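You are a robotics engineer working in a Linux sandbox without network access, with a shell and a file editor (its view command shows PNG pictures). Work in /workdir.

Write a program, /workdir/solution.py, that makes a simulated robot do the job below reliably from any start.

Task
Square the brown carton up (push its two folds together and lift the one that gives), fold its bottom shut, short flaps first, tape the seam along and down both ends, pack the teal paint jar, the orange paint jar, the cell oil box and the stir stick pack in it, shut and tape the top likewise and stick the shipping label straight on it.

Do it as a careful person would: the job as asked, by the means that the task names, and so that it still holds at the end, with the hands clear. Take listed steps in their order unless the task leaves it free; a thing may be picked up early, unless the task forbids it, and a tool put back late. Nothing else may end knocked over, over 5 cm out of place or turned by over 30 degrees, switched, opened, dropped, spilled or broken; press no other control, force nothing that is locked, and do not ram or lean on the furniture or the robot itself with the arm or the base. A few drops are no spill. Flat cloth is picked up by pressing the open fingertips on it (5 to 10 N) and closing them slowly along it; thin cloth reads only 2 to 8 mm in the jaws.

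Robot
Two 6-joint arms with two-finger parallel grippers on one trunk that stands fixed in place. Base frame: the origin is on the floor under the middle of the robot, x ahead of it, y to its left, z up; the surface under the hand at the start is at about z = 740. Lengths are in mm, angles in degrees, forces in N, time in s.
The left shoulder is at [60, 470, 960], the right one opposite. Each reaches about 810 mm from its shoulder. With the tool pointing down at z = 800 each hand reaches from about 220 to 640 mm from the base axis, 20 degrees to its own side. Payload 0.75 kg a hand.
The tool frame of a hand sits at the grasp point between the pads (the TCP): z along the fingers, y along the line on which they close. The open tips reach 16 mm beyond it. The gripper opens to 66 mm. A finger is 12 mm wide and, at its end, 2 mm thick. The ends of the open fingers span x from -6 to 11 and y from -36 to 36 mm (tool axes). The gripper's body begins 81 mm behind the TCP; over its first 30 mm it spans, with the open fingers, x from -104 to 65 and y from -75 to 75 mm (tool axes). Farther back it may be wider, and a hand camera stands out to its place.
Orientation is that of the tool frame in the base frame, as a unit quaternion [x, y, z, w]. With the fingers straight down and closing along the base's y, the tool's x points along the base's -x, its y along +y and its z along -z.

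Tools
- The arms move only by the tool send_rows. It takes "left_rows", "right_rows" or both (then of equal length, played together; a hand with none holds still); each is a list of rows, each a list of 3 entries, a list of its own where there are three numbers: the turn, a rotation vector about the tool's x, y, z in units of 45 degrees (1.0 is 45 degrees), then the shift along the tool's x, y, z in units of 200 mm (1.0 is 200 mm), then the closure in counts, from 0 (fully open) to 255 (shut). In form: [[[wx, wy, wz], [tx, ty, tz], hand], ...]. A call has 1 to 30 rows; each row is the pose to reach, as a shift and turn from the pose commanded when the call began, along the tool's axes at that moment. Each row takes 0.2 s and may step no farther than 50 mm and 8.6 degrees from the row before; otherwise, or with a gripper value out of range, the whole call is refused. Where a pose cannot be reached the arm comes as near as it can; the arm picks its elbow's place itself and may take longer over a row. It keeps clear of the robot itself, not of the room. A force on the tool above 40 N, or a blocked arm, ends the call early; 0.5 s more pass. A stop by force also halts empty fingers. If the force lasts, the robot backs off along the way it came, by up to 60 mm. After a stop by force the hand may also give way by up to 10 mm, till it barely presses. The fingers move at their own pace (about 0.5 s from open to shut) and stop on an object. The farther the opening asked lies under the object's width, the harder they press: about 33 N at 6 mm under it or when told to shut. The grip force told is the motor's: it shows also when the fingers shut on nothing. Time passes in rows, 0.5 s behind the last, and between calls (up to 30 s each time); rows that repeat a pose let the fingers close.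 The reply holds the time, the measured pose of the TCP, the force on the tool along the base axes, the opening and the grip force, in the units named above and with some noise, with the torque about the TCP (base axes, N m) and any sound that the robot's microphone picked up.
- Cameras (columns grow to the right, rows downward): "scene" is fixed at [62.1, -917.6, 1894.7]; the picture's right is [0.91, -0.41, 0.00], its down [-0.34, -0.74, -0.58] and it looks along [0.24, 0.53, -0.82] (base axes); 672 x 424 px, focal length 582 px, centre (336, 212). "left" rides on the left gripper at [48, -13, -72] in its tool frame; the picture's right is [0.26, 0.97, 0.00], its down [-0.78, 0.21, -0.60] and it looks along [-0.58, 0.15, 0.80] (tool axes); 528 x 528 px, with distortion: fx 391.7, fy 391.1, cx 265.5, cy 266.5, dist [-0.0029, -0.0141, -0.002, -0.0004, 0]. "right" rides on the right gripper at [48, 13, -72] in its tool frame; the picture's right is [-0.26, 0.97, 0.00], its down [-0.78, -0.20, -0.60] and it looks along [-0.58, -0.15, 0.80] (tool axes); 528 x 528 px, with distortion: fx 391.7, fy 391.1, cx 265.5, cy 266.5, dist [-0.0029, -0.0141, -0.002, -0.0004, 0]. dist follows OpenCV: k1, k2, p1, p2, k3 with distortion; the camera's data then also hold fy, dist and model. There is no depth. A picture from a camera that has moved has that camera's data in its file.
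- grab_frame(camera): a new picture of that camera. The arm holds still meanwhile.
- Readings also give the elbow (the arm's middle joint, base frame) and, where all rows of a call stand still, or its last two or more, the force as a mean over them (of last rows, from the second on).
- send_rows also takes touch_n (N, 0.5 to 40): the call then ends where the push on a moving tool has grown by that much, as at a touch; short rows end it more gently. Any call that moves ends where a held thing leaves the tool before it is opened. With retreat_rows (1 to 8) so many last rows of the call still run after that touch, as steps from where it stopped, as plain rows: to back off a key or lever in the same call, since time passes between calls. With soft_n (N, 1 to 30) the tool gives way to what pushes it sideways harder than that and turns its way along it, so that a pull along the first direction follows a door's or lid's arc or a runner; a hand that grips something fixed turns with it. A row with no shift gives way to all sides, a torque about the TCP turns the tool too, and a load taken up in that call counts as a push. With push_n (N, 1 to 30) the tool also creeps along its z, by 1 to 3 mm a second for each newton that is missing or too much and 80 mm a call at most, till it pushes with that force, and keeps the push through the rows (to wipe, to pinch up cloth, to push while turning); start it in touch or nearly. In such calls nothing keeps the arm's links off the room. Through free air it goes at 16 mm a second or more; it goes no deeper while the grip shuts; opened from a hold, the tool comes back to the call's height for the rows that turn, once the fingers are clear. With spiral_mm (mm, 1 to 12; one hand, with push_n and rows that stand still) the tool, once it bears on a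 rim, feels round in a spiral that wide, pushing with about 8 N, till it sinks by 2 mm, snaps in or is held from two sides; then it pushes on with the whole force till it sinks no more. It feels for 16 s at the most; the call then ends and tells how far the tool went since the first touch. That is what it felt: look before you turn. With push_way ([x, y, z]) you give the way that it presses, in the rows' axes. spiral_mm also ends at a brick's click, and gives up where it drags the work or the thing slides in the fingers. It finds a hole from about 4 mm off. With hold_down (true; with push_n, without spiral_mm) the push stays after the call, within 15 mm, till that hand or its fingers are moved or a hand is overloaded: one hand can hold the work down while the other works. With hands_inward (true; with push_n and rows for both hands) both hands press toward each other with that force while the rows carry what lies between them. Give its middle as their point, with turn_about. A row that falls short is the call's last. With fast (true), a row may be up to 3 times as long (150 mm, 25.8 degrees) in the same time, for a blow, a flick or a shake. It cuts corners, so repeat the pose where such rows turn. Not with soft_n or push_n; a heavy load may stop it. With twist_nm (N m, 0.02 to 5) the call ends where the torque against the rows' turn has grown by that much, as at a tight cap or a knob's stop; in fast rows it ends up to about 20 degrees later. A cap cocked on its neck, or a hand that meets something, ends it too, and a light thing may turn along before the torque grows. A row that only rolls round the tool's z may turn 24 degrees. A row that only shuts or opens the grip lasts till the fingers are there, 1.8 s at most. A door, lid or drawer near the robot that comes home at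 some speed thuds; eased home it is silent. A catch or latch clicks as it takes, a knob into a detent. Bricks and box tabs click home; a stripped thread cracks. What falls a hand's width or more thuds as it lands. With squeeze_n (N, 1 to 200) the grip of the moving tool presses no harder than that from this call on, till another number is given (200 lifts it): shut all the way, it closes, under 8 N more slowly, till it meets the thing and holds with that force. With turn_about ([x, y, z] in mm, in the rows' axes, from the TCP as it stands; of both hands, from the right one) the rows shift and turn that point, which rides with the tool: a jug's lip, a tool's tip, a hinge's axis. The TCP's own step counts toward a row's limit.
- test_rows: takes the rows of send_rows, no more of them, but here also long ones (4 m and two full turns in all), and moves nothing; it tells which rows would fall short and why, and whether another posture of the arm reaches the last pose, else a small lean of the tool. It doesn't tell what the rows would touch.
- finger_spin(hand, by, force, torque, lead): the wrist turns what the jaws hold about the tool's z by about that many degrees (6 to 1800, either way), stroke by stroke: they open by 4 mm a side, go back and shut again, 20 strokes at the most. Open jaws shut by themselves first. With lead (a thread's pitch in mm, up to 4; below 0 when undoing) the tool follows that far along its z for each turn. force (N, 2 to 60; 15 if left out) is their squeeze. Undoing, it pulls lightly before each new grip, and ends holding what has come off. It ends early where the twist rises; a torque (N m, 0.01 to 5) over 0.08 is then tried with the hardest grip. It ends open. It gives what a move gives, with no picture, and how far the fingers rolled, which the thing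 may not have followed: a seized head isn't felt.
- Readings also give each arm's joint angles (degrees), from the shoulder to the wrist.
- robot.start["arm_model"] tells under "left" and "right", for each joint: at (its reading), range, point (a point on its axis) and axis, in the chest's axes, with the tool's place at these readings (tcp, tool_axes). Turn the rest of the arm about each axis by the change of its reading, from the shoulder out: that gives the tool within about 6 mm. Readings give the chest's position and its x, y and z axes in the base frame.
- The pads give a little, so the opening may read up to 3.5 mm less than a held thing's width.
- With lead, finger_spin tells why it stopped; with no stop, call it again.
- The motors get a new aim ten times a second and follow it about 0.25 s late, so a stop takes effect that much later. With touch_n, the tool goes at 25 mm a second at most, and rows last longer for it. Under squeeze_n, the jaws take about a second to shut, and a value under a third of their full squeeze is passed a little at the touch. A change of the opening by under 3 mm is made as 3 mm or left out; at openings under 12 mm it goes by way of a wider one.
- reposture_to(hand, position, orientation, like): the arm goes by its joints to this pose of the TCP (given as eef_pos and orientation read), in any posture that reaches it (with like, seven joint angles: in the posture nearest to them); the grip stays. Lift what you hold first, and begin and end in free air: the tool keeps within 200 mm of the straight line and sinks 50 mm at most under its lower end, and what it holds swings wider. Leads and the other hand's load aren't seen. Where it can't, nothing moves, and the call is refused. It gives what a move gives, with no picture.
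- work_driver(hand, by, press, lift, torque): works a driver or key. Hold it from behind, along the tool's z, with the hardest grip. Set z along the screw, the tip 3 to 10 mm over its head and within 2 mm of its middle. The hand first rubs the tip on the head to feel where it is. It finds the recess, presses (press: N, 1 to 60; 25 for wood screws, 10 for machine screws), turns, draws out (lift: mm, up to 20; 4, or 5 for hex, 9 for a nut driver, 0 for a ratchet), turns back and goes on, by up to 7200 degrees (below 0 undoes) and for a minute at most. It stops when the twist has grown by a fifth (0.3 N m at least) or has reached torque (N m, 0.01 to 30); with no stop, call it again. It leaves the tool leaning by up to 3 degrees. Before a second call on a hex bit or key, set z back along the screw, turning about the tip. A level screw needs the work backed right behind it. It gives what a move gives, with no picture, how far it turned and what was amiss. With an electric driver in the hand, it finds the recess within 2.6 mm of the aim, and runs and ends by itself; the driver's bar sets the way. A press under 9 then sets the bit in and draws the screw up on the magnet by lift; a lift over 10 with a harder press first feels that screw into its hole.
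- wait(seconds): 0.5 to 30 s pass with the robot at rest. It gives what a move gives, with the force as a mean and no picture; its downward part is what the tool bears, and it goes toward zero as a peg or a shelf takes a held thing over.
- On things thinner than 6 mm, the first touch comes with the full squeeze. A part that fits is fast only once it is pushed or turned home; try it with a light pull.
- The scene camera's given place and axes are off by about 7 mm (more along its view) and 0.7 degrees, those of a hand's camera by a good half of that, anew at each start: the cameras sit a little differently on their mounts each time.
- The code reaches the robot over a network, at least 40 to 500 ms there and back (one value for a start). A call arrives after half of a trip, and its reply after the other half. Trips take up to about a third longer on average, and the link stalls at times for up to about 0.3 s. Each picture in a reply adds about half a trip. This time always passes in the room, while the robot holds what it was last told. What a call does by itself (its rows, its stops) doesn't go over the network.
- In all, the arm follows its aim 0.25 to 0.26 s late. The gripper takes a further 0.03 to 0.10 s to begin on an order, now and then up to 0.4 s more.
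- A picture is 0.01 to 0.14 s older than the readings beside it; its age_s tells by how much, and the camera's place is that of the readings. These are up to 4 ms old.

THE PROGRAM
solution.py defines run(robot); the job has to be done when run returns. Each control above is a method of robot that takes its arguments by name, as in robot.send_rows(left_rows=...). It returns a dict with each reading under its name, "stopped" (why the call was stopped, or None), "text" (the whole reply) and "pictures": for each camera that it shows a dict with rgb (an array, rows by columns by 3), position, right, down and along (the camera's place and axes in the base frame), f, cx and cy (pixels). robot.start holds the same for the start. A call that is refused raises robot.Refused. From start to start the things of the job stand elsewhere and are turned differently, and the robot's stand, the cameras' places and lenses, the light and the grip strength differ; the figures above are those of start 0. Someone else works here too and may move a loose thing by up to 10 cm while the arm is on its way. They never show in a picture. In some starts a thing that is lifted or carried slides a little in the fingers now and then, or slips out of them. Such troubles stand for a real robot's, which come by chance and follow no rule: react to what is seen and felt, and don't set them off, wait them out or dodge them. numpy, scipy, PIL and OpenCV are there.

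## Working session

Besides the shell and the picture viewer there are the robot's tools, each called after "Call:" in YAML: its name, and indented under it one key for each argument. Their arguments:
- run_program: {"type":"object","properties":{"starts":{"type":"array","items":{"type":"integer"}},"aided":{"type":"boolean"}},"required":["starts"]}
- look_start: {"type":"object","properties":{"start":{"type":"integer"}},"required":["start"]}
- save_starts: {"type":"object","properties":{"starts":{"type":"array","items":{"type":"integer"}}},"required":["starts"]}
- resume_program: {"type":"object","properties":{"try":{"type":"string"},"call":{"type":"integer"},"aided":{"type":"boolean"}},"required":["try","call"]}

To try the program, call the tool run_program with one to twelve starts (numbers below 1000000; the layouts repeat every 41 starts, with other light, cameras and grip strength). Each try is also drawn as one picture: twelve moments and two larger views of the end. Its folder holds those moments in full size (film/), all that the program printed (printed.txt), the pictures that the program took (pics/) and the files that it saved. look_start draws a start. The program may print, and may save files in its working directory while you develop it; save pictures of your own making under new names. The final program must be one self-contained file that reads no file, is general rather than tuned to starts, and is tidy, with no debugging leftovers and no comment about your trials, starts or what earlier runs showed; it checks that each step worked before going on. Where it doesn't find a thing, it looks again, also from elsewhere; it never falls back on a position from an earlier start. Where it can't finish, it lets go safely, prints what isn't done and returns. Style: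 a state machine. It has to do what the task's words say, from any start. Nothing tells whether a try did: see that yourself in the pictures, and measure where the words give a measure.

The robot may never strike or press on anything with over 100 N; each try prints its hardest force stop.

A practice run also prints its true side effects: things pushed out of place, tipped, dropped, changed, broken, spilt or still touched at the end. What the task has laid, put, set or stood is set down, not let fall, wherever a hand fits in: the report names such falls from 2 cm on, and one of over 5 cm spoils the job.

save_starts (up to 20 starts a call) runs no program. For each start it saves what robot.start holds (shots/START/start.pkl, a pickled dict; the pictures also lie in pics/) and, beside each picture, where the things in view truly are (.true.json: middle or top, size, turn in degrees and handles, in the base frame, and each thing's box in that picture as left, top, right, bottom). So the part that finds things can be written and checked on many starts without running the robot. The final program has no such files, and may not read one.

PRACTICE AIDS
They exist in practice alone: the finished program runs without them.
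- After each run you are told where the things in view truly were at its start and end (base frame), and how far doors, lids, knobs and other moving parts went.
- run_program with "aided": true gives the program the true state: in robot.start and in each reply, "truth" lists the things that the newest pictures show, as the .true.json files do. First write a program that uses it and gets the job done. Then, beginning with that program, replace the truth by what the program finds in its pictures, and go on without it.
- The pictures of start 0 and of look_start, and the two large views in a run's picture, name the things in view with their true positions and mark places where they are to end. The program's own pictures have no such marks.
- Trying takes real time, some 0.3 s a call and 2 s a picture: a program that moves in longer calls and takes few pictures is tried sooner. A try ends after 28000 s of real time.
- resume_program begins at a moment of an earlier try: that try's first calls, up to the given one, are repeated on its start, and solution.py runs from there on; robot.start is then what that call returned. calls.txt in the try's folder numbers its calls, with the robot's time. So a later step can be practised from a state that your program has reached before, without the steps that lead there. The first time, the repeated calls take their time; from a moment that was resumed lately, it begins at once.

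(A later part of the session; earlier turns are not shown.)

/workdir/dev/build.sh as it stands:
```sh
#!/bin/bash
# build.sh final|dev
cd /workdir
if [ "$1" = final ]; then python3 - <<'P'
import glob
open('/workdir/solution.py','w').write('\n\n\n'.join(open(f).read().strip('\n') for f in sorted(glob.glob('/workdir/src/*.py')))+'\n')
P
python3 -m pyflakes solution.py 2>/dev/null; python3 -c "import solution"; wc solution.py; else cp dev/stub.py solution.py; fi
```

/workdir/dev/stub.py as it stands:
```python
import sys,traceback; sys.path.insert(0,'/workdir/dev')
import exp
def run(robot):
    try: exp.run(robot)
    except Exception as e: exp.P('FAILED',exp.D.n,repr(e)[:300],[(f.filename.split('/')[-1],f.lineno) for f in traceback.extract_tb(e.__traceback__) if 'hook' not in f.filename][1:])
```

View /workdir/runs/147_start238/film.png

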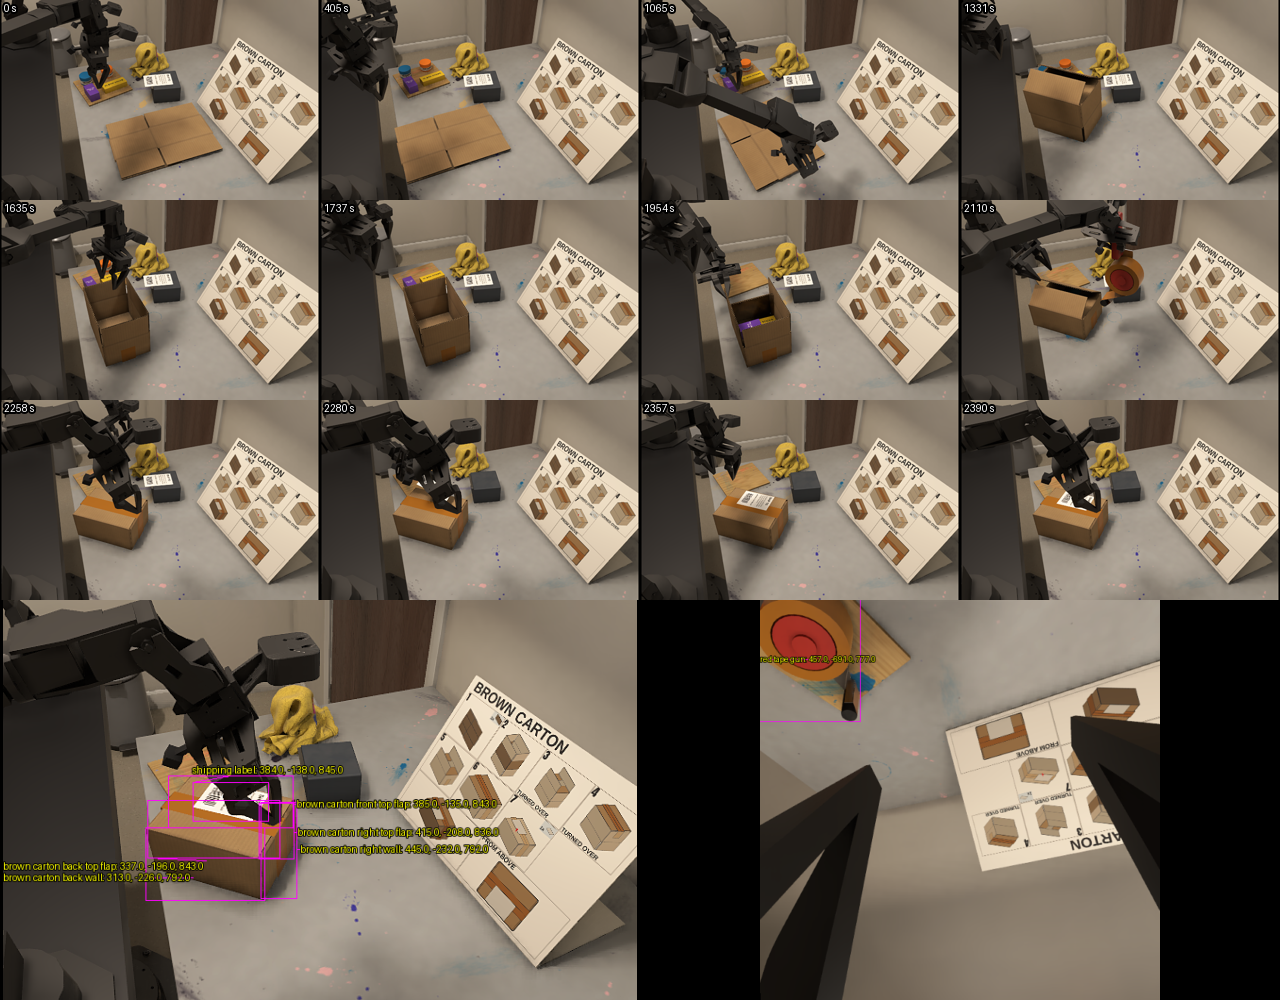

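View /workdir/runs/147_start232/film.png

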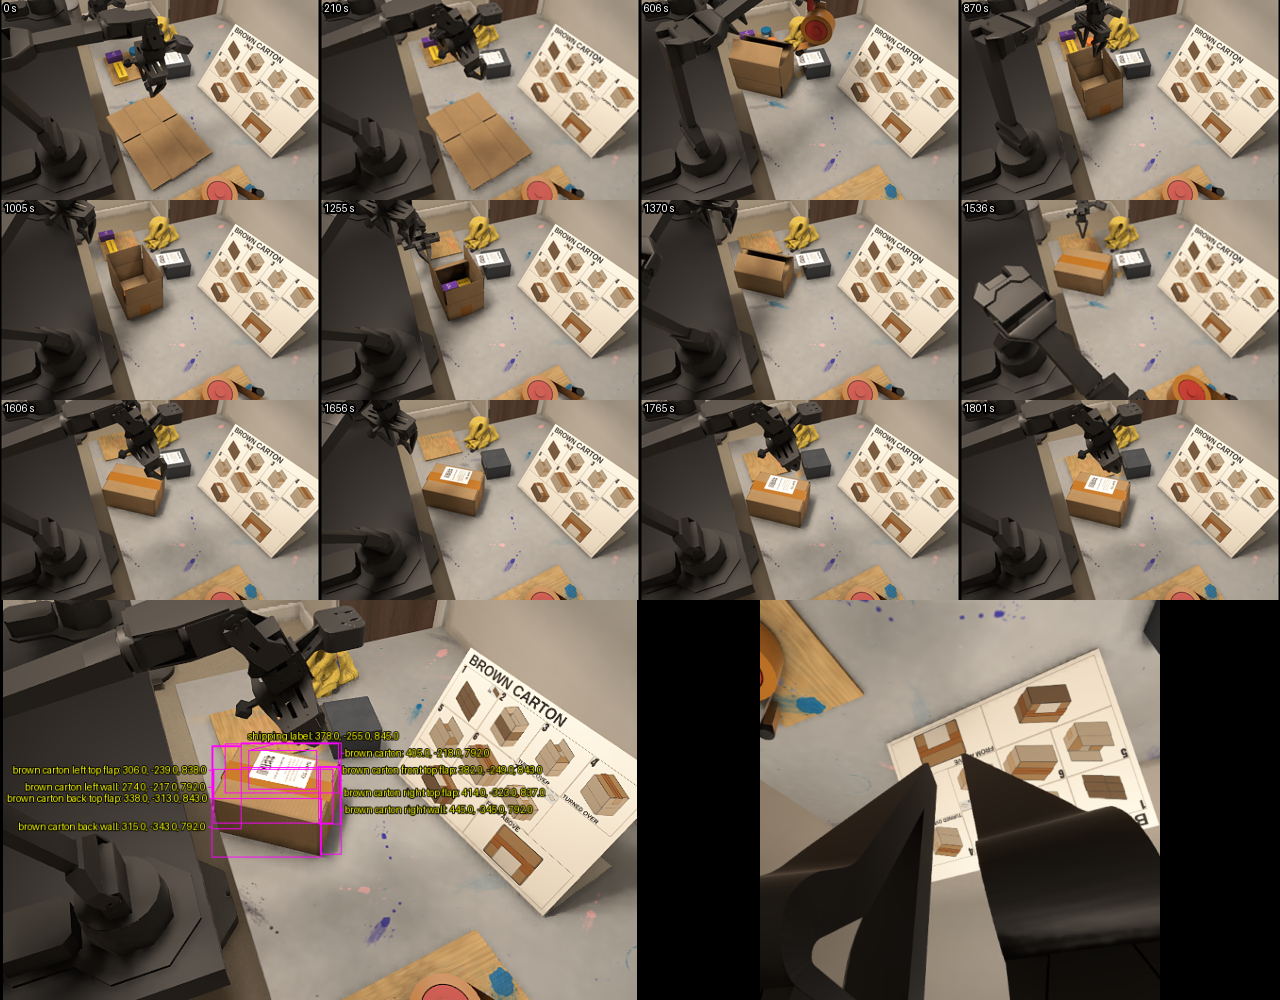

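```bash
cd /workdir && cp solution.py dev/final_147.py && cat src/70_erect.py
```

```text
# ---------------------------------------------------------------- erecting

PUSH_LINE = -18         # off the flat carton's middle, away from the label feeder


def stand_for(job, top, y=STAND_Y):
    """Where the carton stands to be packed and have its short flaps folded."""
    return Box(max(job.spot[0] - 10, 360), y, 95, top)


def spot_for(job):
    """Where the carton stands to be shut, taped and labelled."""
    return Box(*job.spot[:2], SEAM, job.box.top)


def approach(fold, outward, axes):
    return [tips_at(fold + 10 * outward + up * UP, axes) for up in (100, 0)]


def blocking_ways(left, values):
    """The left hand's options to hold against the flat carton's left fold."""
    flat = frame(values)
    fold, (along, deep, _) = flat.at((-FLAT_HALF[0], PUSH_LINE, 0)), flat.R.T
    radial = azimuth(fold - left.shoulder)
    return [approach(fold, -along, axes)
            + [tips_at(fold + 70 * along + 150 * UP, turn(-28 * deep) @ axes)]
            for share in (0, .25)
            for axes in [aim(values[2] + share * (radial - values[2]), 64, -90)]]


def pushing_ways(values):
    """The right hand's options to push and lift the right fold."""
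    flat = frame(values)
    fold, (along, deep, _) = flat.at((FLAT_HALF[0], PUSH_LINE, 0)), flat.R.T
    return [approach(fold, along, axes) + [tips_at(fold - 150 * (along - UP), axes)]
            for roll in (0, 180) for dip in (88, 78, 68)
            for axes in [turn(24 * deep) @ aim(values[2] + 90, dip, roll)]]


def feel_table(rig, arm, pose):
    """A pose, moved up or down to where the fingertips touch the table."""
    rig.reach(arm, pose.raised(10), mm=25)
    rig.go(arm, pose.raised(6), relax=False)
    friction = arm.force[2]
    for height in np.arange(3, -11, -1.5):
        rig.go(arm, pose.raised(height), relax=False)
        if arm.force[2] > friction + 6:
            return pose.raised(arm.tips[2] - TABLE)
    raise Trouble("the fingers do not find the table")


def press_folds(rig, poses, force, down=0, **options):
    """Push the hands toward each other. Returns their distance."""
    rig.move(*poses, push={rig.left: force - down * UP, rig.right: -force}, **options)
    return norm(rig.left.tips - rig.right.tips)


def bear_on_fold(rig, beside, inward):
    """Bring the right fingertips against the fold, and keep their height."""
    right = rig.right
    rig.reach(right, beside, mm=10)
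    for _ in range(4):
        rig.go(right, beside.shifted(12 * inward), mm=6, relax=False,
               push={right: .5 * inward})
        if abs(right.pose.p[2] - beside.p[2]) < .6:
            break
        rig.learn(right, .7)
    return right.target


def start_fold(rig, stop, beside, along):
    """Push the flat carton against the left fingertips, which stand on the
    table, and lift its right fold until it gives. There is a lever only if the
    right ones bear at the height of the crease."""
    left, right = rig.arms
    beside = feel_table(rig, right, beside)
    rig.reach(left, stop.raised(8), mm=25)
    rig.go(left, stop, mm=5, push={left: -3 * UP})
    stop = stop.shifted(12 * along)
    rig.go(left, stop, mm=6, relax=False)
    for height in (8.7, 10, 7, 2.5):
        bearing = bear_on_fold(rig, beside.raised(height), -along)
        span = press_folds(rig, (stop, bearing), 9 * along, 8, relax=False)
        for force, lift in ((14, 10), (17, 22), (19, 36), (20, 48), (20, 62)):
            if press_folds(rig, (stop, bearing.raised(lift)), force * along, 8,
                           relax=False) < span - 5.5:
                require(right.tips[2] > TABLE + 25, "a finger slipped over its fold")
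                return
        for force in (9, 0):
            press_folds(rig, (stop, bearing), force * along, 8, mm=15)
    raise Trouble("the fold did not give")


def open_carton(job):
    """Push the two folds together and lift the right one, which gives. Then
    fold the tube far past square, since it springs back."""
    rig, left, right = job.rig, job.left, job.right
    values = job.seen[FLAT.name]
    flat = frame(values)
    u, deep, _ = flat.R.T
    left.grip = right.grip = SHUT
    blocking = job.enter(left, *blocking_ways(left, values))
    pushing = job.enter(right, *pushing_ways(values))
    job.confirm(FLAT, left, right, None)
    start_fold(rig, blocking[1], pushing[1], u)
    hinge = left.tips + (LONG + 2) * u + UP
    holding = left.target
    below = 2

    def corners(angle, tilt):
        """Both tips at the folds, the tube opened and rolled by two angles."""
        low = hinge + (LONG + 2) * (sin(tilt) * UP - cos(tilt) * u) - UP
        high = (hinge + (SHORT * cos(angle - tilt) + 3) * u
                + (SHORT * sin(angle - tilt) - below) * UP)
        return (tips_at(low, turn(-.6 * tilt * deep) @ holding.R),
                tips_at(high, pushing[1].R))

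    for angle, force in ((32, 11), (46, 7.5), (60, 6), (72, 6)):
        press_folds(rig, (holding, corners(angle, 0)[1]), force * u, 4, mm=12)
        out, up = (right.tips - hinge) @ np.c_[u, UP]
        if angle > 40:
            below = 2 + np.clip(np.sqrt(SHORT ** 2 - (out - 3) ** 2) - up, 0, 20)
    for angle, tilt, force in ((80, 7, 7), (92, 18, 7), (106, 29, 7),
                               (120, 38, 7), (134, 47, 8),
                               (115, 33, 5), (95, 15, 2), (80, 2, 0)):
        press_folds(rig, corners(angle, tilt), force * u, mm=12)
    back = right.target.shifted(65 * u)
    rig.move(holding.backed(15), back, mm=15)
    rig.move(blocking[0], back.raised(50))
    job.heaps = [(flat.at((-60, 0, SHORT)), 170)]
    skew = job.locate(LYING, (*values, 78), left, right, distance=480)[3]
    require(skew > 55, "the carton has sunk flat again")


def stand_carton(job):
    """Take the lying tube by its upper near flap and hang it bottom up."""
    rig, left, right = job.rig, job.left, job.right
    values = job.find_again(LYING, left, right, distance=480)
    flat, (yaw, skew) = frame(values), values[2:]
    deep = flat.R[:, 1]
    job.park(left)
    edge = flat.at((SHORT * (cos(skew) - .5), -FLAT_HALF[1], SHORT * sin(skew) + 5))
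    stand = stand_for(job, ON_FLAPS)
    hang = stand.at(0, 84, 113)

    def way(roll):
        axes = aim(yaw + 90, 32, roll)
        bite = Pose(edge + 30 * deep + 8 * UP, axes)
        return [Pose(edge - 20 * deep + 150 * UP, axes),
                Pose(edge - 20 * deep + 35 * UP, axes), bite,
                bite.raised(125), Pose(hang + vec(-100, 0, 20), aim(5, 45, roll)),
                Pose(hang + vec(-50, 0, 25), aim(5, 70, roll)),
                Pose(hang, aim(5, 96, roll))]

    right.grip = OPEN
    poses = job.enter(right, way(-90), way(90))
    job.confirm(LYING, right, None)
    rig.go(right, poses[1:3], mm=12)
    right.grip = SHUT
    rig.go(right, poses[2].raised(25), mm=8)
    check_grip(right, "carton", CARD)
    rig.go(right, poses[3], mm=15)
    check_grip(right, "carton", CARD)
    rig.go(right, poses[4:], mm=15, deg=4)
    set_down(job, stand)


def set_down(job, box):
    """Stand the carton that hangs from its far flap on a place."""
    rig, right = job.rig, job.right
    axes = min((box.aim(-90, 90, roll) for roll in (-90, 90)),
               key=lambda axes: norm(rotvec(axes.T @ right.target.R)))
    down = tips_at(box.at(0, 77, FLAP - 29), axes)
    rig.go(right, [down.raised(15), down], mm=15)
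    rig.grip(right, closure(30))
    rig.go(right, down.raised(60))
    job.stands(box)
```

```bash
cd /workdir && cat src/68_room.py
```

```text
# ---------------------------------------------------------------- making room

def sliding(arm, track):
    """The options to run the fingertips along points, at slopes that grip."""
    az = azimuth(np.mean(track, axis=0) - arm.shoulder)
    points = [track[0] + 100 * UP, *track, track[-1] + 100 * UP]
    return [[tips_at(point, aim(az, dip, roll)) for point in points]
            for dip, roll in ((88, 0), (79, 0), (49, 90), (49, -90))]


def track_of(local, old, new):
    """The way of a point on a thing that goes from old values to new ones."""
    return [frame(values).at(local) for values in np.linspace(old, new, 5)]


def slide(job, tracks, force=19):
    """Press fingertips on a loose thing and take it along, {arm: points}."""
    rig = job.rig
    ways = {}
    for arm, track in tracks.items():
        arm.grip = SHUT
        ways[arm] = job.enter(arm, *sliding(arm, track), enough=8)

    def all_go(part, drag=None, **options):
        push = {arm: force * (drag * heading(azimuth(track[-1] - track[0])) - UP)
                for arm, track in tracks.items() if drag is not None}
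        rig.move(**{arm.name: part(way) for arm, way in ways.items()},
                 push=push, **options)

    all_go(lambda way: way[1].raised(12), mm=20)
    require(all(arm.pose.p[2] < arm.target.p[2] + 9 for arm in ways),
            "something is in the way of the fingers")
    rig.settle(*ways, within=3)
    all_go(lambda way: way[1], 0, mm=6, relax=False)
    all_go(lambda way: way[1], .2, relax=False)
    all_go(lambda way: way[2:-1], .42, mm=12, relax=False)
    all_go(lambda way: way[-2], 0, relax=False)
    all_go(lambda way: way[-1], mm=20)


def shift(job, local, old, new):
    """Slide a thing with the hand that reaches, or else a part of the way.
    Returns its new values."""
    track = track_of(local, old, new)
    margins = {arm: ease(arm, *sliding(arm, track)[:2]) for arm in job.rig.arms}
    idle, arm = sorted(margins, key=margins.get)
    if margins[arm] < 5 and norm((new - old)[:2]) > 30:
        return shift(job, local, old, old + .7 * (new - old))
    job.park(idle)
    slide(job, {arm: track})
    return new


def slide_box(job, place, turning):
    """Slide the shut carton to a place; to turn it, with a hand on each long
    flap and no farther right than they both reach."""
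    old, new = (vec(*box.centre[:2], box.seam) for box in (job.box, place))
    height = place.top - TABLE
    if turning:
        new[1] = max(new[1], STAND_Y + 40)
    if turning and old[1] > STAND_Y:
        slide(job, {job.left: track_of((80, -22, height), old, new),
                    job.right: track_of((-80, 22, height), old, new)}, 13)
    else:
        new = shift(job, (0, 0, height), old, vec(*new[:2], old[2]))
    job.stands(Box(*new, place.top))


def move_board(job, goal, local):
    """Slide the order board to a place by a point on it; in short strokes,
    since the fingers slip toward the goods."""
    for _ in range(9):
        board = job.seen[BOARD.name]
        way = vec(*goal - board[:2], 0, 0)
        if norm(way) < 16:
            return
        guess = shift(job, (*local[:2], BOARD_TOP), board,
                      board + min(norm(way), 70) * unit(way))
        job.park(job.right)
        job.locate(BOARD, guess, job.left)
    raise Trouble("the order board does not follow the fingers")


def clear_space(job):
    """Slide the order board out of the way of the work. It stays straight if
    it is taken near its centre of weight, which lies toward the jars."""
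    board = job.find_again(BOARD, job.left)
    places = {good: frame(board).inverse().then(find_good(job, good)) for good in GOODS}
    centre = 16 * unit(sum(places[good].p for good in GOODS if good.round))

    def room(point, good):
        length, width, _ = good.size
        along, across, _ = np.abs(places[good].local(point))
        return np.hypot(max(0, along - (length - width) / 2), across) - width / 2

    def cost(point):
        return norm(point - centre) - 9 * min(30, *(room(point, g) for g in GOODS))

    move_board(job, vec(board[0], max(board[1], job.turn_y + 380)),
               min(product(range(-80, 81, 8), range(-80, 81, 8), [0]), key=cost))
    for good in GOODS:
        job.seen[good.name][:2] += (job.seen[BOARD.name] - board)[:2]


def surroundings(job):
    """Points on the rims of what the flat carton has to keep clear of."""
    def rim(shape, middle, length, width):
        corners = cuboid(length, width, 0, 0)[[0, 2, 6, 4, 0]] + (*middle, 0)
        return frame(job.seen[shape.name]).at(
            np.vstack(np.linspace(corners[:-1], corners[1:], 8)))

    return np.vstack([rim(LABEL, (15, 0), 144, 118), rim(BOARD, (0, 0), 200, 200),
                      rim(GUN, (93, 17), 350, 180),
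                      np.linspace((200, -600, 0), (200, 100, 0), 30)])


def two_tracks(job, old, new):
    """The ways of both hands' fingertips that turn the flat carton, with the
    left hand as far from the goods as it reaches."""
    left, right = job.rig.arms
    points = [vec(s, w, FLAT_TOP) for s in range(-150, 151, 30)
              for w in range(-90, 91, 30)]
    for point in sorted(points, key=lambda p: np.max(track_of(p, old, new), 0)[1]):
        track = track_of(point, old, new)
        if ease(left, *sliding(left, track)) > 7:
            other = point - 170 * unit(point * (1, 1, 0) - (1, 0, 0))
            return {left: track, right: track_of(other, old, new)}
    return None


def bring_flat(job):
    """Slide the flat carton to where both hands can open it."""
    left, right = job.rig.arms
    home = vec(job.spot[0], STAND_Y - 5, -90)
    places = [home[:2] + (dx, dy) for dx in range(-15, 150, 15)
              for dy in range(-150, 60, 15)]
    things = surroundings(job)

    def overlap(values):
        outside = np.abs(frame(values).local(things)[:, :2]) - FLAT_HALF
        return max(0, 8 - outside.max(1).min())

    def best_place(flat, yaw, caution):
        return min((vec(*place, yaw) for place in places),
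                   key=lambda new: norm((new - home) * (1, 1, 4)) + caution * sum(
                       map(overlap, np.linspace(flat, new, 5)[1:])))

    def next_slide(flat):
        """Turn it if both hands reach. If there is no getting on with room to
        spare, it may brush past its neighbours."""
        askew = np.clip(flat[2] - home[2], -45, 45)
        for caution in (3, 1.5, .8, .4):
            new = best_place(flat, flat[2] - askew, caution)
            tracks = abs(askew) > 5 and two_tracks(job, flat, new)
            if tracks:
                return new, tracks
            new = best_place(flat, flat[2], caution)
            if norm(new - flat) > 12:
                break
        job.park(left)
        return new, {right: track_of((0, 0, FLAT_TOP), flat, new)}

    for _ in range(8):
        flat = job.find_again(FLAT, left, right, distance=480)
        flat[2] = home[2] + wrap(flat[2] - home[2])
        off = flat - home
        if (abs(off[2]) < 18 and off[0] < 70 and overlap(flat) < 6
                and ease(left, *blocking_ways(left, flat)) > 10
                and ease(right, *pushing_ways(flat)) > 6):
            return
        new, tracks = next_slide(flat)
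        slide(job, tracks)
        job.seen[FLAT.name] = new
    raise Trouble("the flat carton cannot be brought within reach")


def restore_board(job):
    """Slide the order board back, after the carton if that is in its way."""
    home, box = job.board_home, job.box
    board = job.find_again(BOARD, job.left)
    if norm((board - home)[:2]) < 25:
        return
    overlap = box.centre[1] + 150 - placed(BOARD, home)[0][:, 1].min()
    if overlap > 10:
        carton = vec(*box.centre[:2], box.seam)
        shift(job, (0, 0, box.top - TABLE), carton, carton - (0, overlap, 0))
        job.stands(Box(carton[0], carton[1] - overlap, box.seam, box.top))
    move_board(job, home[:2], (0, 0))
```

```bash
cd /workdir && cat src/65_job.py; cat dev/hook.py; cat dev/exp_full.py
```

```text
# ---------------------------------------------------------------- the job

OVERVIEW = {"left": (48, 70), "right": (-18, 18, 48)}
SURE = .42          # the quality from which on a fit counts
Taken = namedtuple("Taken", "above grasp gap")


def check_grip(arm, name, width):
    require(width / 3 < arm.gap < width + 8, f"the {name} is not held")


class Job:
    """What is known of the work, and the moves that all steps share."""

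    def __init__(self, robot):
        self.rig = Rig(robot)
        self.left, self.right = self.rig.arms
        self.seen = {}              # each thing's last values, by its name
        self.heaps = []
        self.spot = None            # where the carton is shut and taped
        self.turn_y = None          # where it is turned over, clear of the gun
        self.box = None
        self.flaps = ALL_UP
        self.taken = {}             # where each hand took what it holds
        self.packed = set()         # the goods that have reached the carton
        self.doubted = np.zeros(2)  # where a thing was last missed
        self.board_home = None

    def swing(self, arm, posture):
        for stop in route(arm, posture, self.heaps):
            self.rig.swing(**{arm.name: stop})

    def enter(self, arm, *options, enough=15):
        """Swing to the start of the best of some lists of poses; return it."""
        poses, posture = choose(arm, options, enough)
        self.swing(arm, posture)
        return poses

    def park(self, *arms):
        for arm in arms:
            if np.abs(arm.goal - PARK).max() > 1:
                self.swing(arm, PARK)

    def grasp(self, arm, above, **options):
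        """Shut the hand, which has come down from the posture above."""
        self.rig.grip(arm, SHUT, **options)
        self.taken[arm] = Taken(above, arm.target, arm.gap)

    def put_back(self, arm):
        """Return what a hand holds to where it was taken."""
        above, grasp, _ = self.taken[arm]
        self.swing(arm, above)
        self.rig.go(arm, grasp.raised(55), mm=15)
        arm.carry()
        self.rig.go(arm, grasp, mm=8)
        del self.taken[arm]
        self.rig.grip(arm, OPEN, squeeze_n=200)
        self.rig.go(arm, arm.forward(above), mm=20)

    def watch(self, arm, point, distance, *azimuths):
        """Take a picture with the point a little above the fingertips."""
        def facing(axes):
            camera = Pose(np.zeros(3), axes).then(arm.mount)
            sight = camera.R @ unit((0, -.22, 1))
            return [Pose(point - distance * sight - camera.p, axes)]

        arm.grip = OPEN
        self.enter(arm, *[facing(aim(az, dip))
                          for az in azimuths or [azimuth(point - arm.shoulder)]
                          for dip in (80, 70, 60, 50, 90)])
        return self.rig.look(arm)

    def overview(self, *arms):
        """Pictures of the table from high up, and from the scene camera."""
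        views = []
        for arm in arms:
            arm.grip = OPEN
            for waist in OVERVIEW[arm.name]:
                self.swing(arm, vec(waist, -17, 90, 0, 106, 0))
                views.append(self.rig.look(arm))
            self.park(arm)
        return views + [self.rig.look()]

    def locate(self, shape, guess, *arms, distance=430, others=()):
        """Find a thing near a guess or near others, and failing that anywhere."""
        middle = np.vstack(placed(shape, guess)).mean(0)
        arms = list(filter(None, arms))
        views = [self.watch(arm, middle, distance) for arm in arms]
        views.append(self.rig.look())
        found = best_of(fit(shape, start, views) for start in (guess, *others))
        if found.quality < .6:
            found = best_of([found, search(shape, views, *guess[3:], near=guess)])
        if found.quality < SURE:
            found = search(shape, self.overview(*arms), *guess[3:])
        require(found.quality >= SURE, f"the {shape.name} is not to be seen")
        values = self.seen[shape.name] = found.values
        values[2] = guess[2] + wrap(values[2] - guess[2], shape.period)
        return values

    def find_again(self, shape, *arms, **options):
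        return self.locate(shape, self.seen[shape.name], *arms, **options)

    def confirm(self, shape, *arms, within=12):
        """Make sure, without moving, that a thing is still where it was. A
        doubt that a proper look has already cleared does not count again."""
        values = self.seen[shape.name]
        found = fit(shape, values, [self.rig.look(arm) for arm in arms], 20, 99)
        if found.quality > .3 and norm((found.values - values)[:2]) < within:
            return found.values
        if norm(values[:2] - self.doubted) < 5:
            return found.values if found.quality > .7 else values
        self.doubted = values[:2].copy()
        raise Trouble(f"the {shape.name} seems to have moved")

    def stands(self, box):
        self.box = box
        self.heaps = [(box.at(0, 0, FLAP * cos(min(self.flaps))), 135)]
        return box

    def find_box(self, *arms):
        """Look at the standing carton and return its long flaps' angles. As an
        open tube it may be askew; it is then taken as it will stand when
        squared up from its far wall."""
        box = self.box
        place = *box.centre[:2], box.seam, 0
        x, y, seam, skew, *flaps = self.locate(
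            standing_tube(box.top, *self.flaps[2:]), place + self.flaps[:2],
            *arms or self.rig.arms,
            others=[place + ALL_DOWN[:2]] if self.flaps == SPRUNG else [])
        centre = vec(x, y, 0)
        if self.flaps == ALL_UP and box.top == ON_FLAPS:
            centre -= rot_z(seam) @ vec(sin(skew), cos(skew) - 1, 0) * SHORT / 2
        self.stands(Box(*centre[:2], seam, box.top))
        return flaps

    def confirm_box(self, *arms):
        self.confirm(standing_tube(self.box.top, *self.flaps[2:]), *arms, None)


def survey(job):
    """Find all things, and choose where to work."""
    views = job.overview(job.left, job.right)

    def find(shape, *values, near=None):
        found = search(shape, views, *values, near=near)
        for arm, y in ((job.right, -600), (job.right, -250), (job.left, 50)):
            if found.quality < SURE:
                views.append(job.watch(arm, vec(470, y, TABLE), 430))
                job.park(arm)
                found = search(shape, views, *values, near=near)
        require(found.quality >= SURE, f"the {shape.name} is not to be seen")
        job.seen[shape.name] = found.values
        return found.values

    goods = [find(good_shape(good, BOARD_TOP)) for good in GOODS]
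    job.board_home = find(BOARD, 0, near=(*np.median(goods, axis=0)[:2], goods[3][2]))
    label, flat, gun = find(LABEL), find(FLAT), find(GUN)
    label[2] = wrap(label[2], 180)
    feeder = frame(label).shifted(15 * heading(label[2]))
    roll = frame(gun).shifted(rot_z(gun[2]) @ ROLL)
    for arm in job.rig.arms:
        arm.obstacles = [PLATFORM, Block(feeder, vec(72, 59, LABEL_HEIGHT)),
                         Block(roll, vec(50, 50, 63))]
    if slits(views, flat, 30) > slits(views, flat, -30):
        flat[2] -= 180
    job.spot = vec(np.clip(table_edge(views) + 122, 350, 415),
                   np.clip(label[1], -140, -120), TABLE)
    job.turn_y = np.clip(roll.p[1] + 335, STAND_Y, -130)

"dev only: logging, truth, resume"
import sys,glob,json,pickle,os; sys.path.insert(0,'/workdir/dev')
from core import *
import core
class D: yaw=0; n=0; T={}; verbose=True; log={}; job=None; moved=()
def P(*a):
    with open('log.txt','a') as f: print(*a,file=f)
def I(v): return '['+' '.join('%d'%round(x) for x in v)+']'
def key(r): return (r.get('t'),tuple(r['left_eef_pos']),tuple(r['right_eef_pos']))
def truth(r):
    for t in r.get('truth') or []:
        if not t.get('fixed'):
            t['fixed']=1
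            for k in('centre','top'):
                if k in t: t[k]=list(rot_z(D.yaw)@t[k])
            if 'yaw' in t: t['yaw']+=D.yaw
        t['n']=D.n; D.T[t['name'].replace('brown carton ','')]=t
def angles(full=False):
    T={n:t for n,t in D.T.items() if t['n']==D.n}
    g=lambda n:('%d'%T[n]['now'] if n in T else '-')
    w=[T[n]['now'] if n!='back wall' else 180-T[n]['now'] for n in ('left wall','right wall','back wall') if n in T]
    o='W'+('%d'%w[0] if w else '-')
    for e in ('bottom','top')[:1+(full or getattr(D,'top',False))]:
        s=','.join(g(f'{a} {e} flap') for a in ('left','right','front','back'))
        if s.strip('0,-'): o+=' '+e[0].upper()+':'+s
    if 'inside' in T and (full or getattr(D,'inside',False)): o+=' in'+I(T['inside']['top']+[T['inside']['yaw']])
    return o
class Proxy:
    def __init__(s,robot): s._r=robot; s.start=robot.start; s.Refused=robot.Refused
    def __getattr__(s,name):
        f=getattr(s._r,name)
        def call(**kw):
            r=f(**kw)
            if name=='test_rows': return r
            D.n+=1; truth(r)
            if name=='grab_frame':
                c=kw['camera']; pic=r['pictures'][c]; D.last=f'L{D.n:03d}_{c}'
            if r.get('heard'): P('    heard',D.n,r['heard'])
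            if 'out of reach' in r.get('text',''): P('    SHORT',D.n,[l[:200] for l in r['text'].split('\n') if 'out of reach' in l])
            if r.get('stopped'): P('    STOPPED',D.n,r['stopped'][:100])
            return r
        return call
Rig.__getstate__=lambda s:{k:v for k,v in s.__dict__.items() if k not in('robot','reply')}
def save(rig):
    D.log[key(rig.reply)]=pickle.dumps((D.job,D.n,D.T,{k:v for k,v in rig.reply.items() if k!='pictures'}))
    with open('states.bin','ab') as f: pickle.dump((D.n,key(rig.reply),D.log[key(rig.reply)]),f)
def load(f):
    out=[]
    with open(f,'rb') as fh:
        while True:
            try: out.append(pickle.load(fh))
            except Exception: return out
def wrapm(name,after):
    f=getattr(Rig,name)
    def g(s,*a,**k):
        try: r=f(s,*a,**k); return r
        finally: after(s,a,locals().get('r'))
    setattr(Rig,name,g)
def dry(): return getattr(D,"dry",False)
def after_play(s,a,r):
    save(s); D.played=D.n
    if D.verbose: P(f'#{D.n}',' '.join(f"{m.name[0]} {I(m.tips)} e{I(m.tips-m.target.at((0,0,16)))} F{I(m.force)} g{m.gap:.0f}" for m in a[0]),angles())
def after_look(s,a,v):
    if v is None: return
    cv2.imwrite(D.last+'.png',v.rgb[:,:,::-1]); d=dict(v.__dict__); d.pop('rgb'); d['arm']=v.arm and v.arm.name; d['truth']=[t for t in D.T.values() if t['n']==D.n]; d['arms']=[(m.q,m.gap) for m in s.arms]; d['state']=getattr(D.job,'state',None)
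    pickle.dump(d,open(D.last+'.pkl','wb'))
wrapm('play',after_play); wrapm('wait',lambda s,a,r:save(s)); wrapm('look',after_look)
class Holder: pass
def begin(robot,make=None):
    "the job object: new, or restored from the moment that is resumed"
    px=Proxy(robot); r=robot.start
    if r['t']>0:
        best=(1e9,None,None); k0=key(r)
        for f in sorted(glob.glob('/workdir/runs/*/states.bin'),reverse=True)[:80]:
            for n,k,v in load(f):
                d=abs(k[0]-k0[0])*2+np.abs(vec(*k[1],*k[2])-vec(*k0[1],*k0[2])).sum()
                if d<best[0]-1e-6 or (f==best[1] and abs(d-best[0])<1e-6): best=(d,f,v)
            if best[0]<1e-6: break
        D.job,D.n,D.T,_=pickle.loads(best[2])
        px.start=dict(r,pictures=pickle.load(open('/workdir/shots/0/start.pkl','rb'))['pictures'])
        if not isinstance(D.job,Job):
            old=D.job.rig; D.job=Job(px); D.job.rig=old; D.job.left,D.job.right=old.arms
        for k,v in Job(px).__dict__.items(): D.job.__dict__.setdefault(k,v)
        for a in D.job.rig.arms:
            for k,v in Arm(a.name).__dict__.items(): a.__dict__.setdefault(k,v)
        D.job.rig.robot=px; D.job.rig.take(r); P('resumed from',best[1],D.n,'dist %.1f'%best[0])
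    elif make: D.job=make(px)
    else: D.job=Job(px)
    truth(r); return D.job
def view(f):
    "a saved look"
    f=f[:-4] if f[-4]=='.' else f; v=View.__new__(View); v.__dict__.update(pickle.load(open(f+'.pkl','rb'))); v.rgb=np.ascontiguousarray(cv2.imread(f+'.png')[:,:,::-1]); v.file=f
    if hasattr(v,'dist'): v.rgb=cv2.undistort(v.rgb,v.lens,v.dist)
    v.arm=v.arm and Arm(v.arm)
    if hasattr(v,'mount'):
        v.told=v.mount
        if v.arm: v.model=Arm(v.arm.name); v.model.mount=v.mount
    return v
core.P=P
def _print(*a):
    import traceback; e=sys.exc_info()[2]
    P('! TROUBLE',D.n,*a,[f.filename.split('/')[-1][:2]+':%d'%f.lineno for f in traceback.extract_tb(e) if 'src' in f.filename][1:5] if e else '')
core.print=_print
def tlook(job):
    v=D.verbose; job.rig.look(); return D.T
def wall_angle():
    c=[(t['n'],t['now'] if n!='back wall' else 180-t['now']) for n,t in D.T.items() if n in('left wall','right wall','back wall')]
    return max(c)[1]
def parts(): P('    ',{k.replace(' wall',''):I(v['centre']) for k,v in D.T.items() if 'wall' in k and v['n']>=D.n-1})
def flaps(e='bottom'): return [D.T[f'{a} {e} flap']['now'] for a in ('left','right','front','back')]
def gunlog():
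    j=D.job; t=D.T.get('red tape gun'); R=j.right
    if not t or t['n']!=D.n or not R.held: return ''
    hd=rot_z(D.yaw)@vec(*t['handles'][0]); d=unit(vec(*t['centre'])-hd); G0=R.pose.R@GRIP.R.T
    gz=unit(G0[:,2]-d*(d@G0[:,2])); G=np.c_[d,np.cross(gz,d),gz]@rot_z(-10.2); r=hd+G@ROLLER; b=j.box; A=np.c_[b.along,b.across,UP]
    return ' roller'+I((r-b.centre)@A)+' e%.0f'%np.degrees(np.arctan2(-G[2,0],-G[:,0]@b.along))+' turn%s'%rotvec(G0.T@G)[1:].round(1)+' bite'+I((R.pose.p-hd)@G)+' F'+I(R.force@A)+' g%.1f'%R.gap
def after_play2(s,a,r):
    if getattr(D,'gun',0): P(f'#{D.n}',gunlog(),' '.join(f"{m.name[0]} e{I((m.tips-m.target.at((0,0,16)))@np.c_[D.job.box.along,D.job.box.across,UP])}" for m in a[0]),angles())
wrapm('play',after_play2)
def why(arm,poses):
    m=Arm.margin; Arm.margin=lambda s,q:0
    qs=[(arm.postures(p) or [np.zeros(6)])[0] for p in poses]; Arm.margin=m
    for k in range(6): P('!',arm.name[0],'q%d'%(k+1),I(np.array(qs)[:,k]))
core.why=why
def goodslog():
    b=D.job.box; P('   ',[(g.name[:4],I((vec(*t['centre'])-b.centre)@np.c_[b.along,b.across]),t['foot_top_z'][0],t['tilt'],round(t['yaw'])) for g in GOODS for t in [D.T[g.name]] if t['n']>D.n-3 and t['centre'][1]<30],angles())

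def true_values(shape,v):
    n=shape.name; T=D.T
    try:
        if n in('flat carton','opened carton'):
            t=T['inside']; return [*(vec(*t['top'])+rot_z(t['yaw'])@vec(75,44.5,0))[:2],t['yaw'],wall_angle()][:len(v)]
        if n=='carton':
            t=T['inside']; assert t['n']>D.n-6; W=wall_angle(); u=heading(t['yaw']); bot=D.job.box.top>TABLE+150; nn=np.cross(UP,u)*(1 if bot else -1)
            c=vec(*t['top'])+75*cos(W)*u+75*(sin(W)-1)*nn
            return [*c[:2],t['yaw']]
        t=T[{'label':'shipping label','tape gun':'red tape gun'}.get(n,n)]
        return [*(t['handles'][0] if 'gun' in n else t['centre'])[:2],t['yaw']+90*('oil' in n or 'label' in n)]
    except Exception: return None
def versus(shape,v):
    t=true_values(shape,v)
    if t is None: return ''
    d=vec(*v[:len(t)])-t; d[2]=wrap(d[2],90 if shape is BOARD else shape.period); d[:2]-=getattr(D.job,'dshift',0); return 'd'+I(d)
fit0=core.fit
def fit1(*a,**k): r=fit0(*a,**k); D.q.append(r.quality); return r
core.fit=fit1; D.q=[]
def wrapj(name):
    f=getattr(Job,name)
    def g(j,shape,*a,**k):
        D.q=[]; r=None
        try: r=f(j,shape,*a,**k); return r
        finally: P(f'  {name[:3]} #{D.n}',shape.name[:6],'q'+','.join('%d'%(100*q) for q in D.q),*(() if r is None else (I(r),versus(shape,r),angles(True).split(' in')[0] if shape.name=='carton' and name=='locate' else '')))
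    setattr(Job,name,g)
wrapj('locate'); wrapj('confirm')
adj0=core.adjust
def adj1(v):
    r=adj0(v)
    P('  cal agree %.2f sd %.2f'%(r[2],r[1][[9,10,27,28]].max()),'level',levelling(r[3])[2:5].round(1)); return r
core.adjust=adj1
def steps(job,first,last=None):
    s=first; tr=Counter()
    while s:
        job.state=s; save(job.rig); P(f'== {s} @{getattr(D,"played",D.n)}'); nxt=step(job,s,tr)
        if s=='survey' and D.T and nxt not in(s,None):
            sh=[FLAT,BOARD,LABEL]+[good_shape(g,8) for g in GOODS]; job.dshift=np.mean([job.seen[x.name][:2]-true_values(x,[0]*3)[:2] for x in sh],0); P('  shift',I(job.dshift),'spot',I(job.spot))
        if s.startswith('pack') and D.T and not dry(): goodslog()
        if s==last or tr[s]>=getattr(D,'tries',9): break
        s=nxt
    if not s: let_go(job)
    job.rig.wait(); P('END',D.n)
def looks(run,n,k=3,back=5):
    import re
    return [view(f) for f in [f for f in sorted(glob.glob(f'/workdir/runs/{run}*/L*.png')) if n-back<=int(re.search(r'L(\d+)',f)[1])<=n][-k:]]
def overlay(V,shape,val,out='/workdir/dev/a.png',scale=1):
    ims=[]
    for v in V:
        im=v.rgb[:,:,::-1].copy(); parts=placed(shape,val); w,_=outline(v,parts)
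        for p in v.pixels(w@np.vstack(parts)): cv2.circle(im,tuple(np.rint(p*8).astype(int)),6,(0,255,0),-1,shift=3)
        ims.append(cv2.resize(im,None,fx=scale*528/im.shape[0],fy=scale*528/im.shape[0],interpolation=cv2.INTER_AREA))
    cv2.imwrite(out,np.hstack(ims))

ra0=core.roll_along
sg0=core.sight_gun
def sg1(job):
    D.q=[]; g=None
    try: g=sg0(job); return g
    finally:
        b=job.box; A=np.c_[b.along,b.across,UP]
        P('   sight',D.n,'q'+','.join('%d'%(100*q) for q in D.q),*(() if g is None else ('tilt %.1f'%rotvec(g.R@GRIP.R.T)[1],I(g.p-GRIP.p),'roller',I((job.right.pose.at(g.local(ROLLER))-b.centre-vec(*getattr(job,'dshift',(0,0)),0))@A))),'true',gunlog()[:45])
core.sight_gun=sg1
def ra1(job,grip,way):
    ra0(job,grip,way)
    if len(way)>1: P('   gun',D.n,gunlog(),angles())
core.roll_along=ra1
from hook import *
FIRST=None; LAST=None
def run(robot):
    j=begin(robot); D.top=True; D.tries=5
    steps(j,FIRST or getattr(j,'state','calibrate'),LAST)
```

```bash
cd /workdir && for d in runs/*_start156 runs/*_start115 runs/*_start74; do echo $d; [ -f $d/log.txt ] && sed -n '/== bring carton/,/== square up/p' $d/log.txt | grep -E 'loc|TROUBLE|==' | cut -c1-120 | head -14; done; sed -i "s/FIRST=None; LAST=None/FIRST=None; LAST='square up'/" dev/exp.py; dev/build.sh dev
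```

```text
runs/141_start156
== bring carton @108
  loc #115 flat c q96 [506 -273 0] d[0 -1 -1] 
  loc #128 flat c q92 [398 -243 -23] d[0 0 0] 
  loc #141 flat c q92 [458 -209 -24] d[0 -1 0] 
  loc #155 flat c q90 [407 -218 -61] d[0 -2 0] 
  loc #168 flat c q93 [352 -221 -81] d[-2 -1 0] 
  loc #181 flat c q86 [352 -218 -94] d[0 1 0] 
== square up @179
runs/119_start115
== bring carton @100
  loc #107 flat c q93 [505 -273 0] d[0 -1 -1] 
  loc #120 flat c q94 [399 -243 -24] d[0 -1 0] 
  loc #133 flat c q92 [473 -223 -26] d[1 -2 -1] 
  loc #147 flat c q91 [413 -222 -61] d[0 -1 0] 
  loc #160 flat c q93 [348 -222 -84] d[-2 -1 0] 
== square up @158
runs/120_start115
runs/122_start115
== bring carton @101
  loc #108 flat c q95 [505 -273 0] d[0 -1 -1] 
  loc #121 flat c q94 [398 -240 -12] d[0 -2 -1] 
  loc #134 flat c q95 [444 -223 -13] d[0 -1 0] 
  loc #148 flat c q93 [418 -219 -53] d[0 -1 0] 
  loc #161 flat c q92 [347 -224 -84] d[-2 -1 0] 
== square up @159
runs/102_start74
```

Call:
run_program:
  starts: [238,279]
  aided: true

```text
start 238: the program ran to its end; ended at 387 s after 208 calls; force stops 0; side effects: none; picture: runs/148_start238/film.png
truly, at the start (base frame, mm): brown carton middle [436.0, -271.0, 742.0], turned 1.0 degrees; teal paint jar middle [302.0, 136.0, 769.0], turned 14.0 degrees; brown carton inside top [437.0, -315.0, 818.0], turned 1.0 degrees; orange paint jar middle [399.0, 160.0, 769.0], turned 14.0 degrees; cell oil box middle [312.0, 36.0, 766.0], turned 14.0 degrees; stir stick pack middle [412.0, 60.0, 761.0], turned 14.0 degrees; shipping label middle [579.0, -34.0, 815.0], turned -101.0 degrees; order board middle [364.0, 95.0, 744.0], turned 14.0 degrees; brown carton left wall middle [406.0, -271.0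, 748.0], turned to 2.0 degrees (shut 90.0, open 0.0); brown carton left top flap middle [405.0, -186.0, 748.0], turned to 0.0 degrees (shut 90.0, open 0.0); brown carton left bottom flap middle [407.0, -356.0, 748.0], turned to 0.0 degrees (shut 90.0, open 0.0); brown carton front top flap middle [435.0, -182.0, 742.0], turned to 0.0 degrees (shut 90.0, open 0.0); brown carton front bottom flap middle [437.0, -360.0, 742.0], turned to 0.0 degrees (shut 90.0, open 0.0); label feeder middle [604.0, -39.0, 777.0], turned -101.0 degrees; rumpled yellow t-shirt middle [607.0, 183.0, 776.0], its own corners (two of the hem, then the upper outer ends) [[607.0, 263.0, 742.0], [618.0, 191.0, 742.0], [514.0, 136.0, 741.0], [690.0, 238.0, 741.0]], the middle of its top edge [594.0, 101.0, 745.0], 19% lying open; brown carton back wall middle [586.0, -269.0, 751.0], turned to 178.0 degrees (shut 90.0, open 0.0)
truly, at the end (base frame, mm): brown carton middle [394.0, -160.0, 742.0], turned -85.0 degrees; teal paint jar middle [305.0, 187.0, 769.0], turned 13.0 degrees; orange paint jar middle [403.0, 210.0, 769.0], turned 13.0 degrees; cell oil box middle [313.0, 87.0, 766.0], turned 13.0 degrees; stir stick pack middle [414.0, 110.0, 761.0], turned 13.0 degrees; shipping label middle [579.0, -34.0, 815.0], turned -101.0 degrees; brown carton back bottom flap middle [308.0, -201.0, 891.0], turned to 0.5 degrees (shut 90.0, open 0.0); brown carton left bottom flap middle [302.0, -77.0, 817.0], turned to 0.0 degrees (shut 90.0, open 0.0); brown carton back wall middle [397.0, -194.0, 892.0], turned to 102.9 degrees (shut 90.0, open 0.0); brown carton left wall middle [387.0, -71.0, 817.0], turned to 77.1 degrees (shut 90.0, open 0.0); brown carton right bottom flap middle [319.0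, -290.0, 816.0], turned to -0.1 degrees (shut 90.0, open 0.0); brown carton right wall middle [404.0, -284.0, 816.0], turned to 77.1 degrees (shut 90.0, open 0.0); brown carton left top flap middle [472.0, -64.0, 817.0], turned to 0.3 degrees (shut 90.0, open 0.0); brown carton back top flap middle [485.0, -187.0, 892.0], turned to 0.0 degrees (shut 90.0, open 0.0); order board middle [366.0, 145.0, 744.0], turned 13.0 degrees; brown carton front bottom flap middle [305.0, -167.0, 742.0], turned to 0.1 degrees (shut 90.0, open 0.0)
truly, parts that move: brown carton left wall turns from 90 (shut) to 0 (open) degrees: 2 at the start, 2 to 135 on the way, 77.1 at the end; brown carton left top flap turns from 90 (shut) to 0 (open) degrees: 0 at the start, 0 to 0.5 on the way, 0.3 at the end; brown carton left bottom flap turns from 90 (shut) to 0 (open) degrees: 0 at the start, 0 to 0 on the way, 0 at the end; brown carton front top flap turns from 90 (shut) to 0 (open) degrees: 0 at the start, 0 to 0 on the way, 0 at the end; brown carton front bottom flap turns from 90 (shut) to 0 (open) degrees: 0 at the start, 0 to 0.2 on the way, 0.1 at the end; brown carton back wall turns from 90 (shut) to 0 (open) degrees: 178 at the start, 45 to 178 on the way, 102.9 at the end; brown carton back top flap turns from 90 (shut) to 0 (open) degrees: 0 at the start, 0 to 0 on the way, 0 at the end; brown carton back bottom flap turns from 90 (shut) to 0 (open) degrees: 0 at the start, 0 to 0.5 on the way, 0.5 at the end

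start 279: the program ran to its end; ended at 491 s after 258 calls; force stops 0; side effects: order board was pushed out of place; picture: runs/148_start279/film.png
truly, at the start (base frame, mm): brown carton middle [436.0, -271.0, 742.0], turned 1.0 degrees; teal paint jar middle [302.0, 136.0, 769.0], turned 14.0 degrees; brown carton inside top [437.0, -316.0, 818.0], turned 1.0 degrees; orange paint jar middle [399.0, 160.0, 769.0], turned 14.0 degrees; cell oil box middle [312.0, 35.0, 766.0], turned 14.0 degrees; stir stick pack middle [412.0, 60.0, 761.0], turned 14.0 degrees; shipping label middle [578.0, -34.0, 815.0], turned -101.0 degrees; order board middle [364.0, 95.0, 744.0], turned 14.0 degrees; brown carton left wall middle [406.0, -271.0, 748.0], turned to 2.0 degrees (shut 90.0, open 0.0); brown carton left bottom flap middle [407.0, -356.0, 748.0], turned to 0.0 degrees (shut 90.0, open 0.0); brown carton front bottom flap middle [437.0, -360.0, 742.0], turned to 0.0 degrees (shut 90.0, open 0.0); brown carton left top flap middle [405.0, -186.0, 748.0], turned to 0.0 degrees (shut 90.0, open 0.0); brown carton front top flap middle [435.0, -182.0, 742.0], turned to 0.0 degrees (shut 90.0, open 0.0); label feeder middle [604.0, -39.0, 777.0], turned -101.0 degrees; rumpled yellow t-shirt middle [607.0, 183.0, 776.0], its own corners (two of the hem, then the upper outer ends) [[607.0, 263.0, 742.0], [618.0, 190.0, 742.0], [515.0, 136.0, 741.0], [690.0, 238.0, 741.0]], the middle of its top edge [594.0, 101.0, 745.0], 19% lying open; brown carton back wall middle [586.0, -269.0, 751.0], turned to 178.0 degrees (shut 90.0, open 0.0)
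truly, at the end (base frame, mm): brown carton middle [369.0, -151.0, 742.0], turned -94.0 degrees; teal paint jar middle [305.0, 189.0, 769.0], turned 13.0 degrees; orange paint jar middle [407.0, 216.0, 769.0], turned 12.0 degrees; cell oil box middle [313.0, 89.0, 766.0], turned 13.0 degrees; stir stick pack middle [414.0, 112.0, 761.0], turned 13.0 degrees; shipping label middle [578.0, -34.0, 815.0], turned -101.0 degrees; brown carton back bottom flap middle [278.0, -181.0, 891.0], turned to 0.5 degrees (shut 90.0, open 0.0); brown carton left bottom flap middle [290.0, -57.0, 817.0], turned to 0.0 degrees (shut 90.0, open 0.0); brown carton back wall middle [367.0, -187.0, 891.0], turned to 104.1 degrees (shut 90.0, open 0.0); brown carton right bottom flap middle [276.0, -270.0, 816.0], turned to -0.0 degrees (shut 90.0, open 0.0); brown carton left wall middle [375.0, -62.0, 817.0], turned to 75.9 degrees (shut 90.0, open 0.0); brown carton right wall middle [361.0, -275.0, 816.0], turned to 75.9 degrees (shut 90.0, open 0.0); brown carton back top flap middle [456.0, -192.0, 891.0], turned to 0.0 degrees (shut 90.0, open 0.0); brown carton left top flap middle [460.0, -68.0, 817.0], turned to 0.3 degrees (shut 90.0, open 0.0); order board middle [367.0, 148.0, 744.0], turned 13.0 degrees; brown carton right top flap middle [446.0, -281.0, 816.0], turned to -0.0 degrees (shut 90.0, open 0.0)
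truly, parts that move: brown carton left wall turns from 90 (shut) to 0 (open) degrees: 2 at the start, 2 to 135 on the way, 75.9 at the end; brown carton left bottom flap turns from 90 (shut) to 0 (open) degrees: 0 at the start, 0 to 0 on the way, 0 at the end; brown carton front bottom flap turns from 90 (shut) to 0 (open) degrees: 0 at the start, 0 to 0 on the way, 0 at the end; brown carton left top flap turns from 90 (shut) to 0 (open) degrees: 0 at the start, 0 to 0.5 on the way, 0.3 at the end; brown carton front top flap turns from 90 (shut) to 0 (open) degrees: 0 at the start, 0 to 0 on the way, 0 at the end; brown carton back wall turns from 90 (shut) to 0 (open) degrees: 178 at the start, 45 to 178 on the way, 104.1 at the end; brown carton back bottom flap turns from 90 (shut) to 0 (open) degrees: 0 at the start, 0 to 0.6 on the way, 0.5 at the end; brown carton back top flap turns from 90 (shut) to 0 (open) degrees: 0 at the start, 0 to 0 on the way, 0 at the end
```

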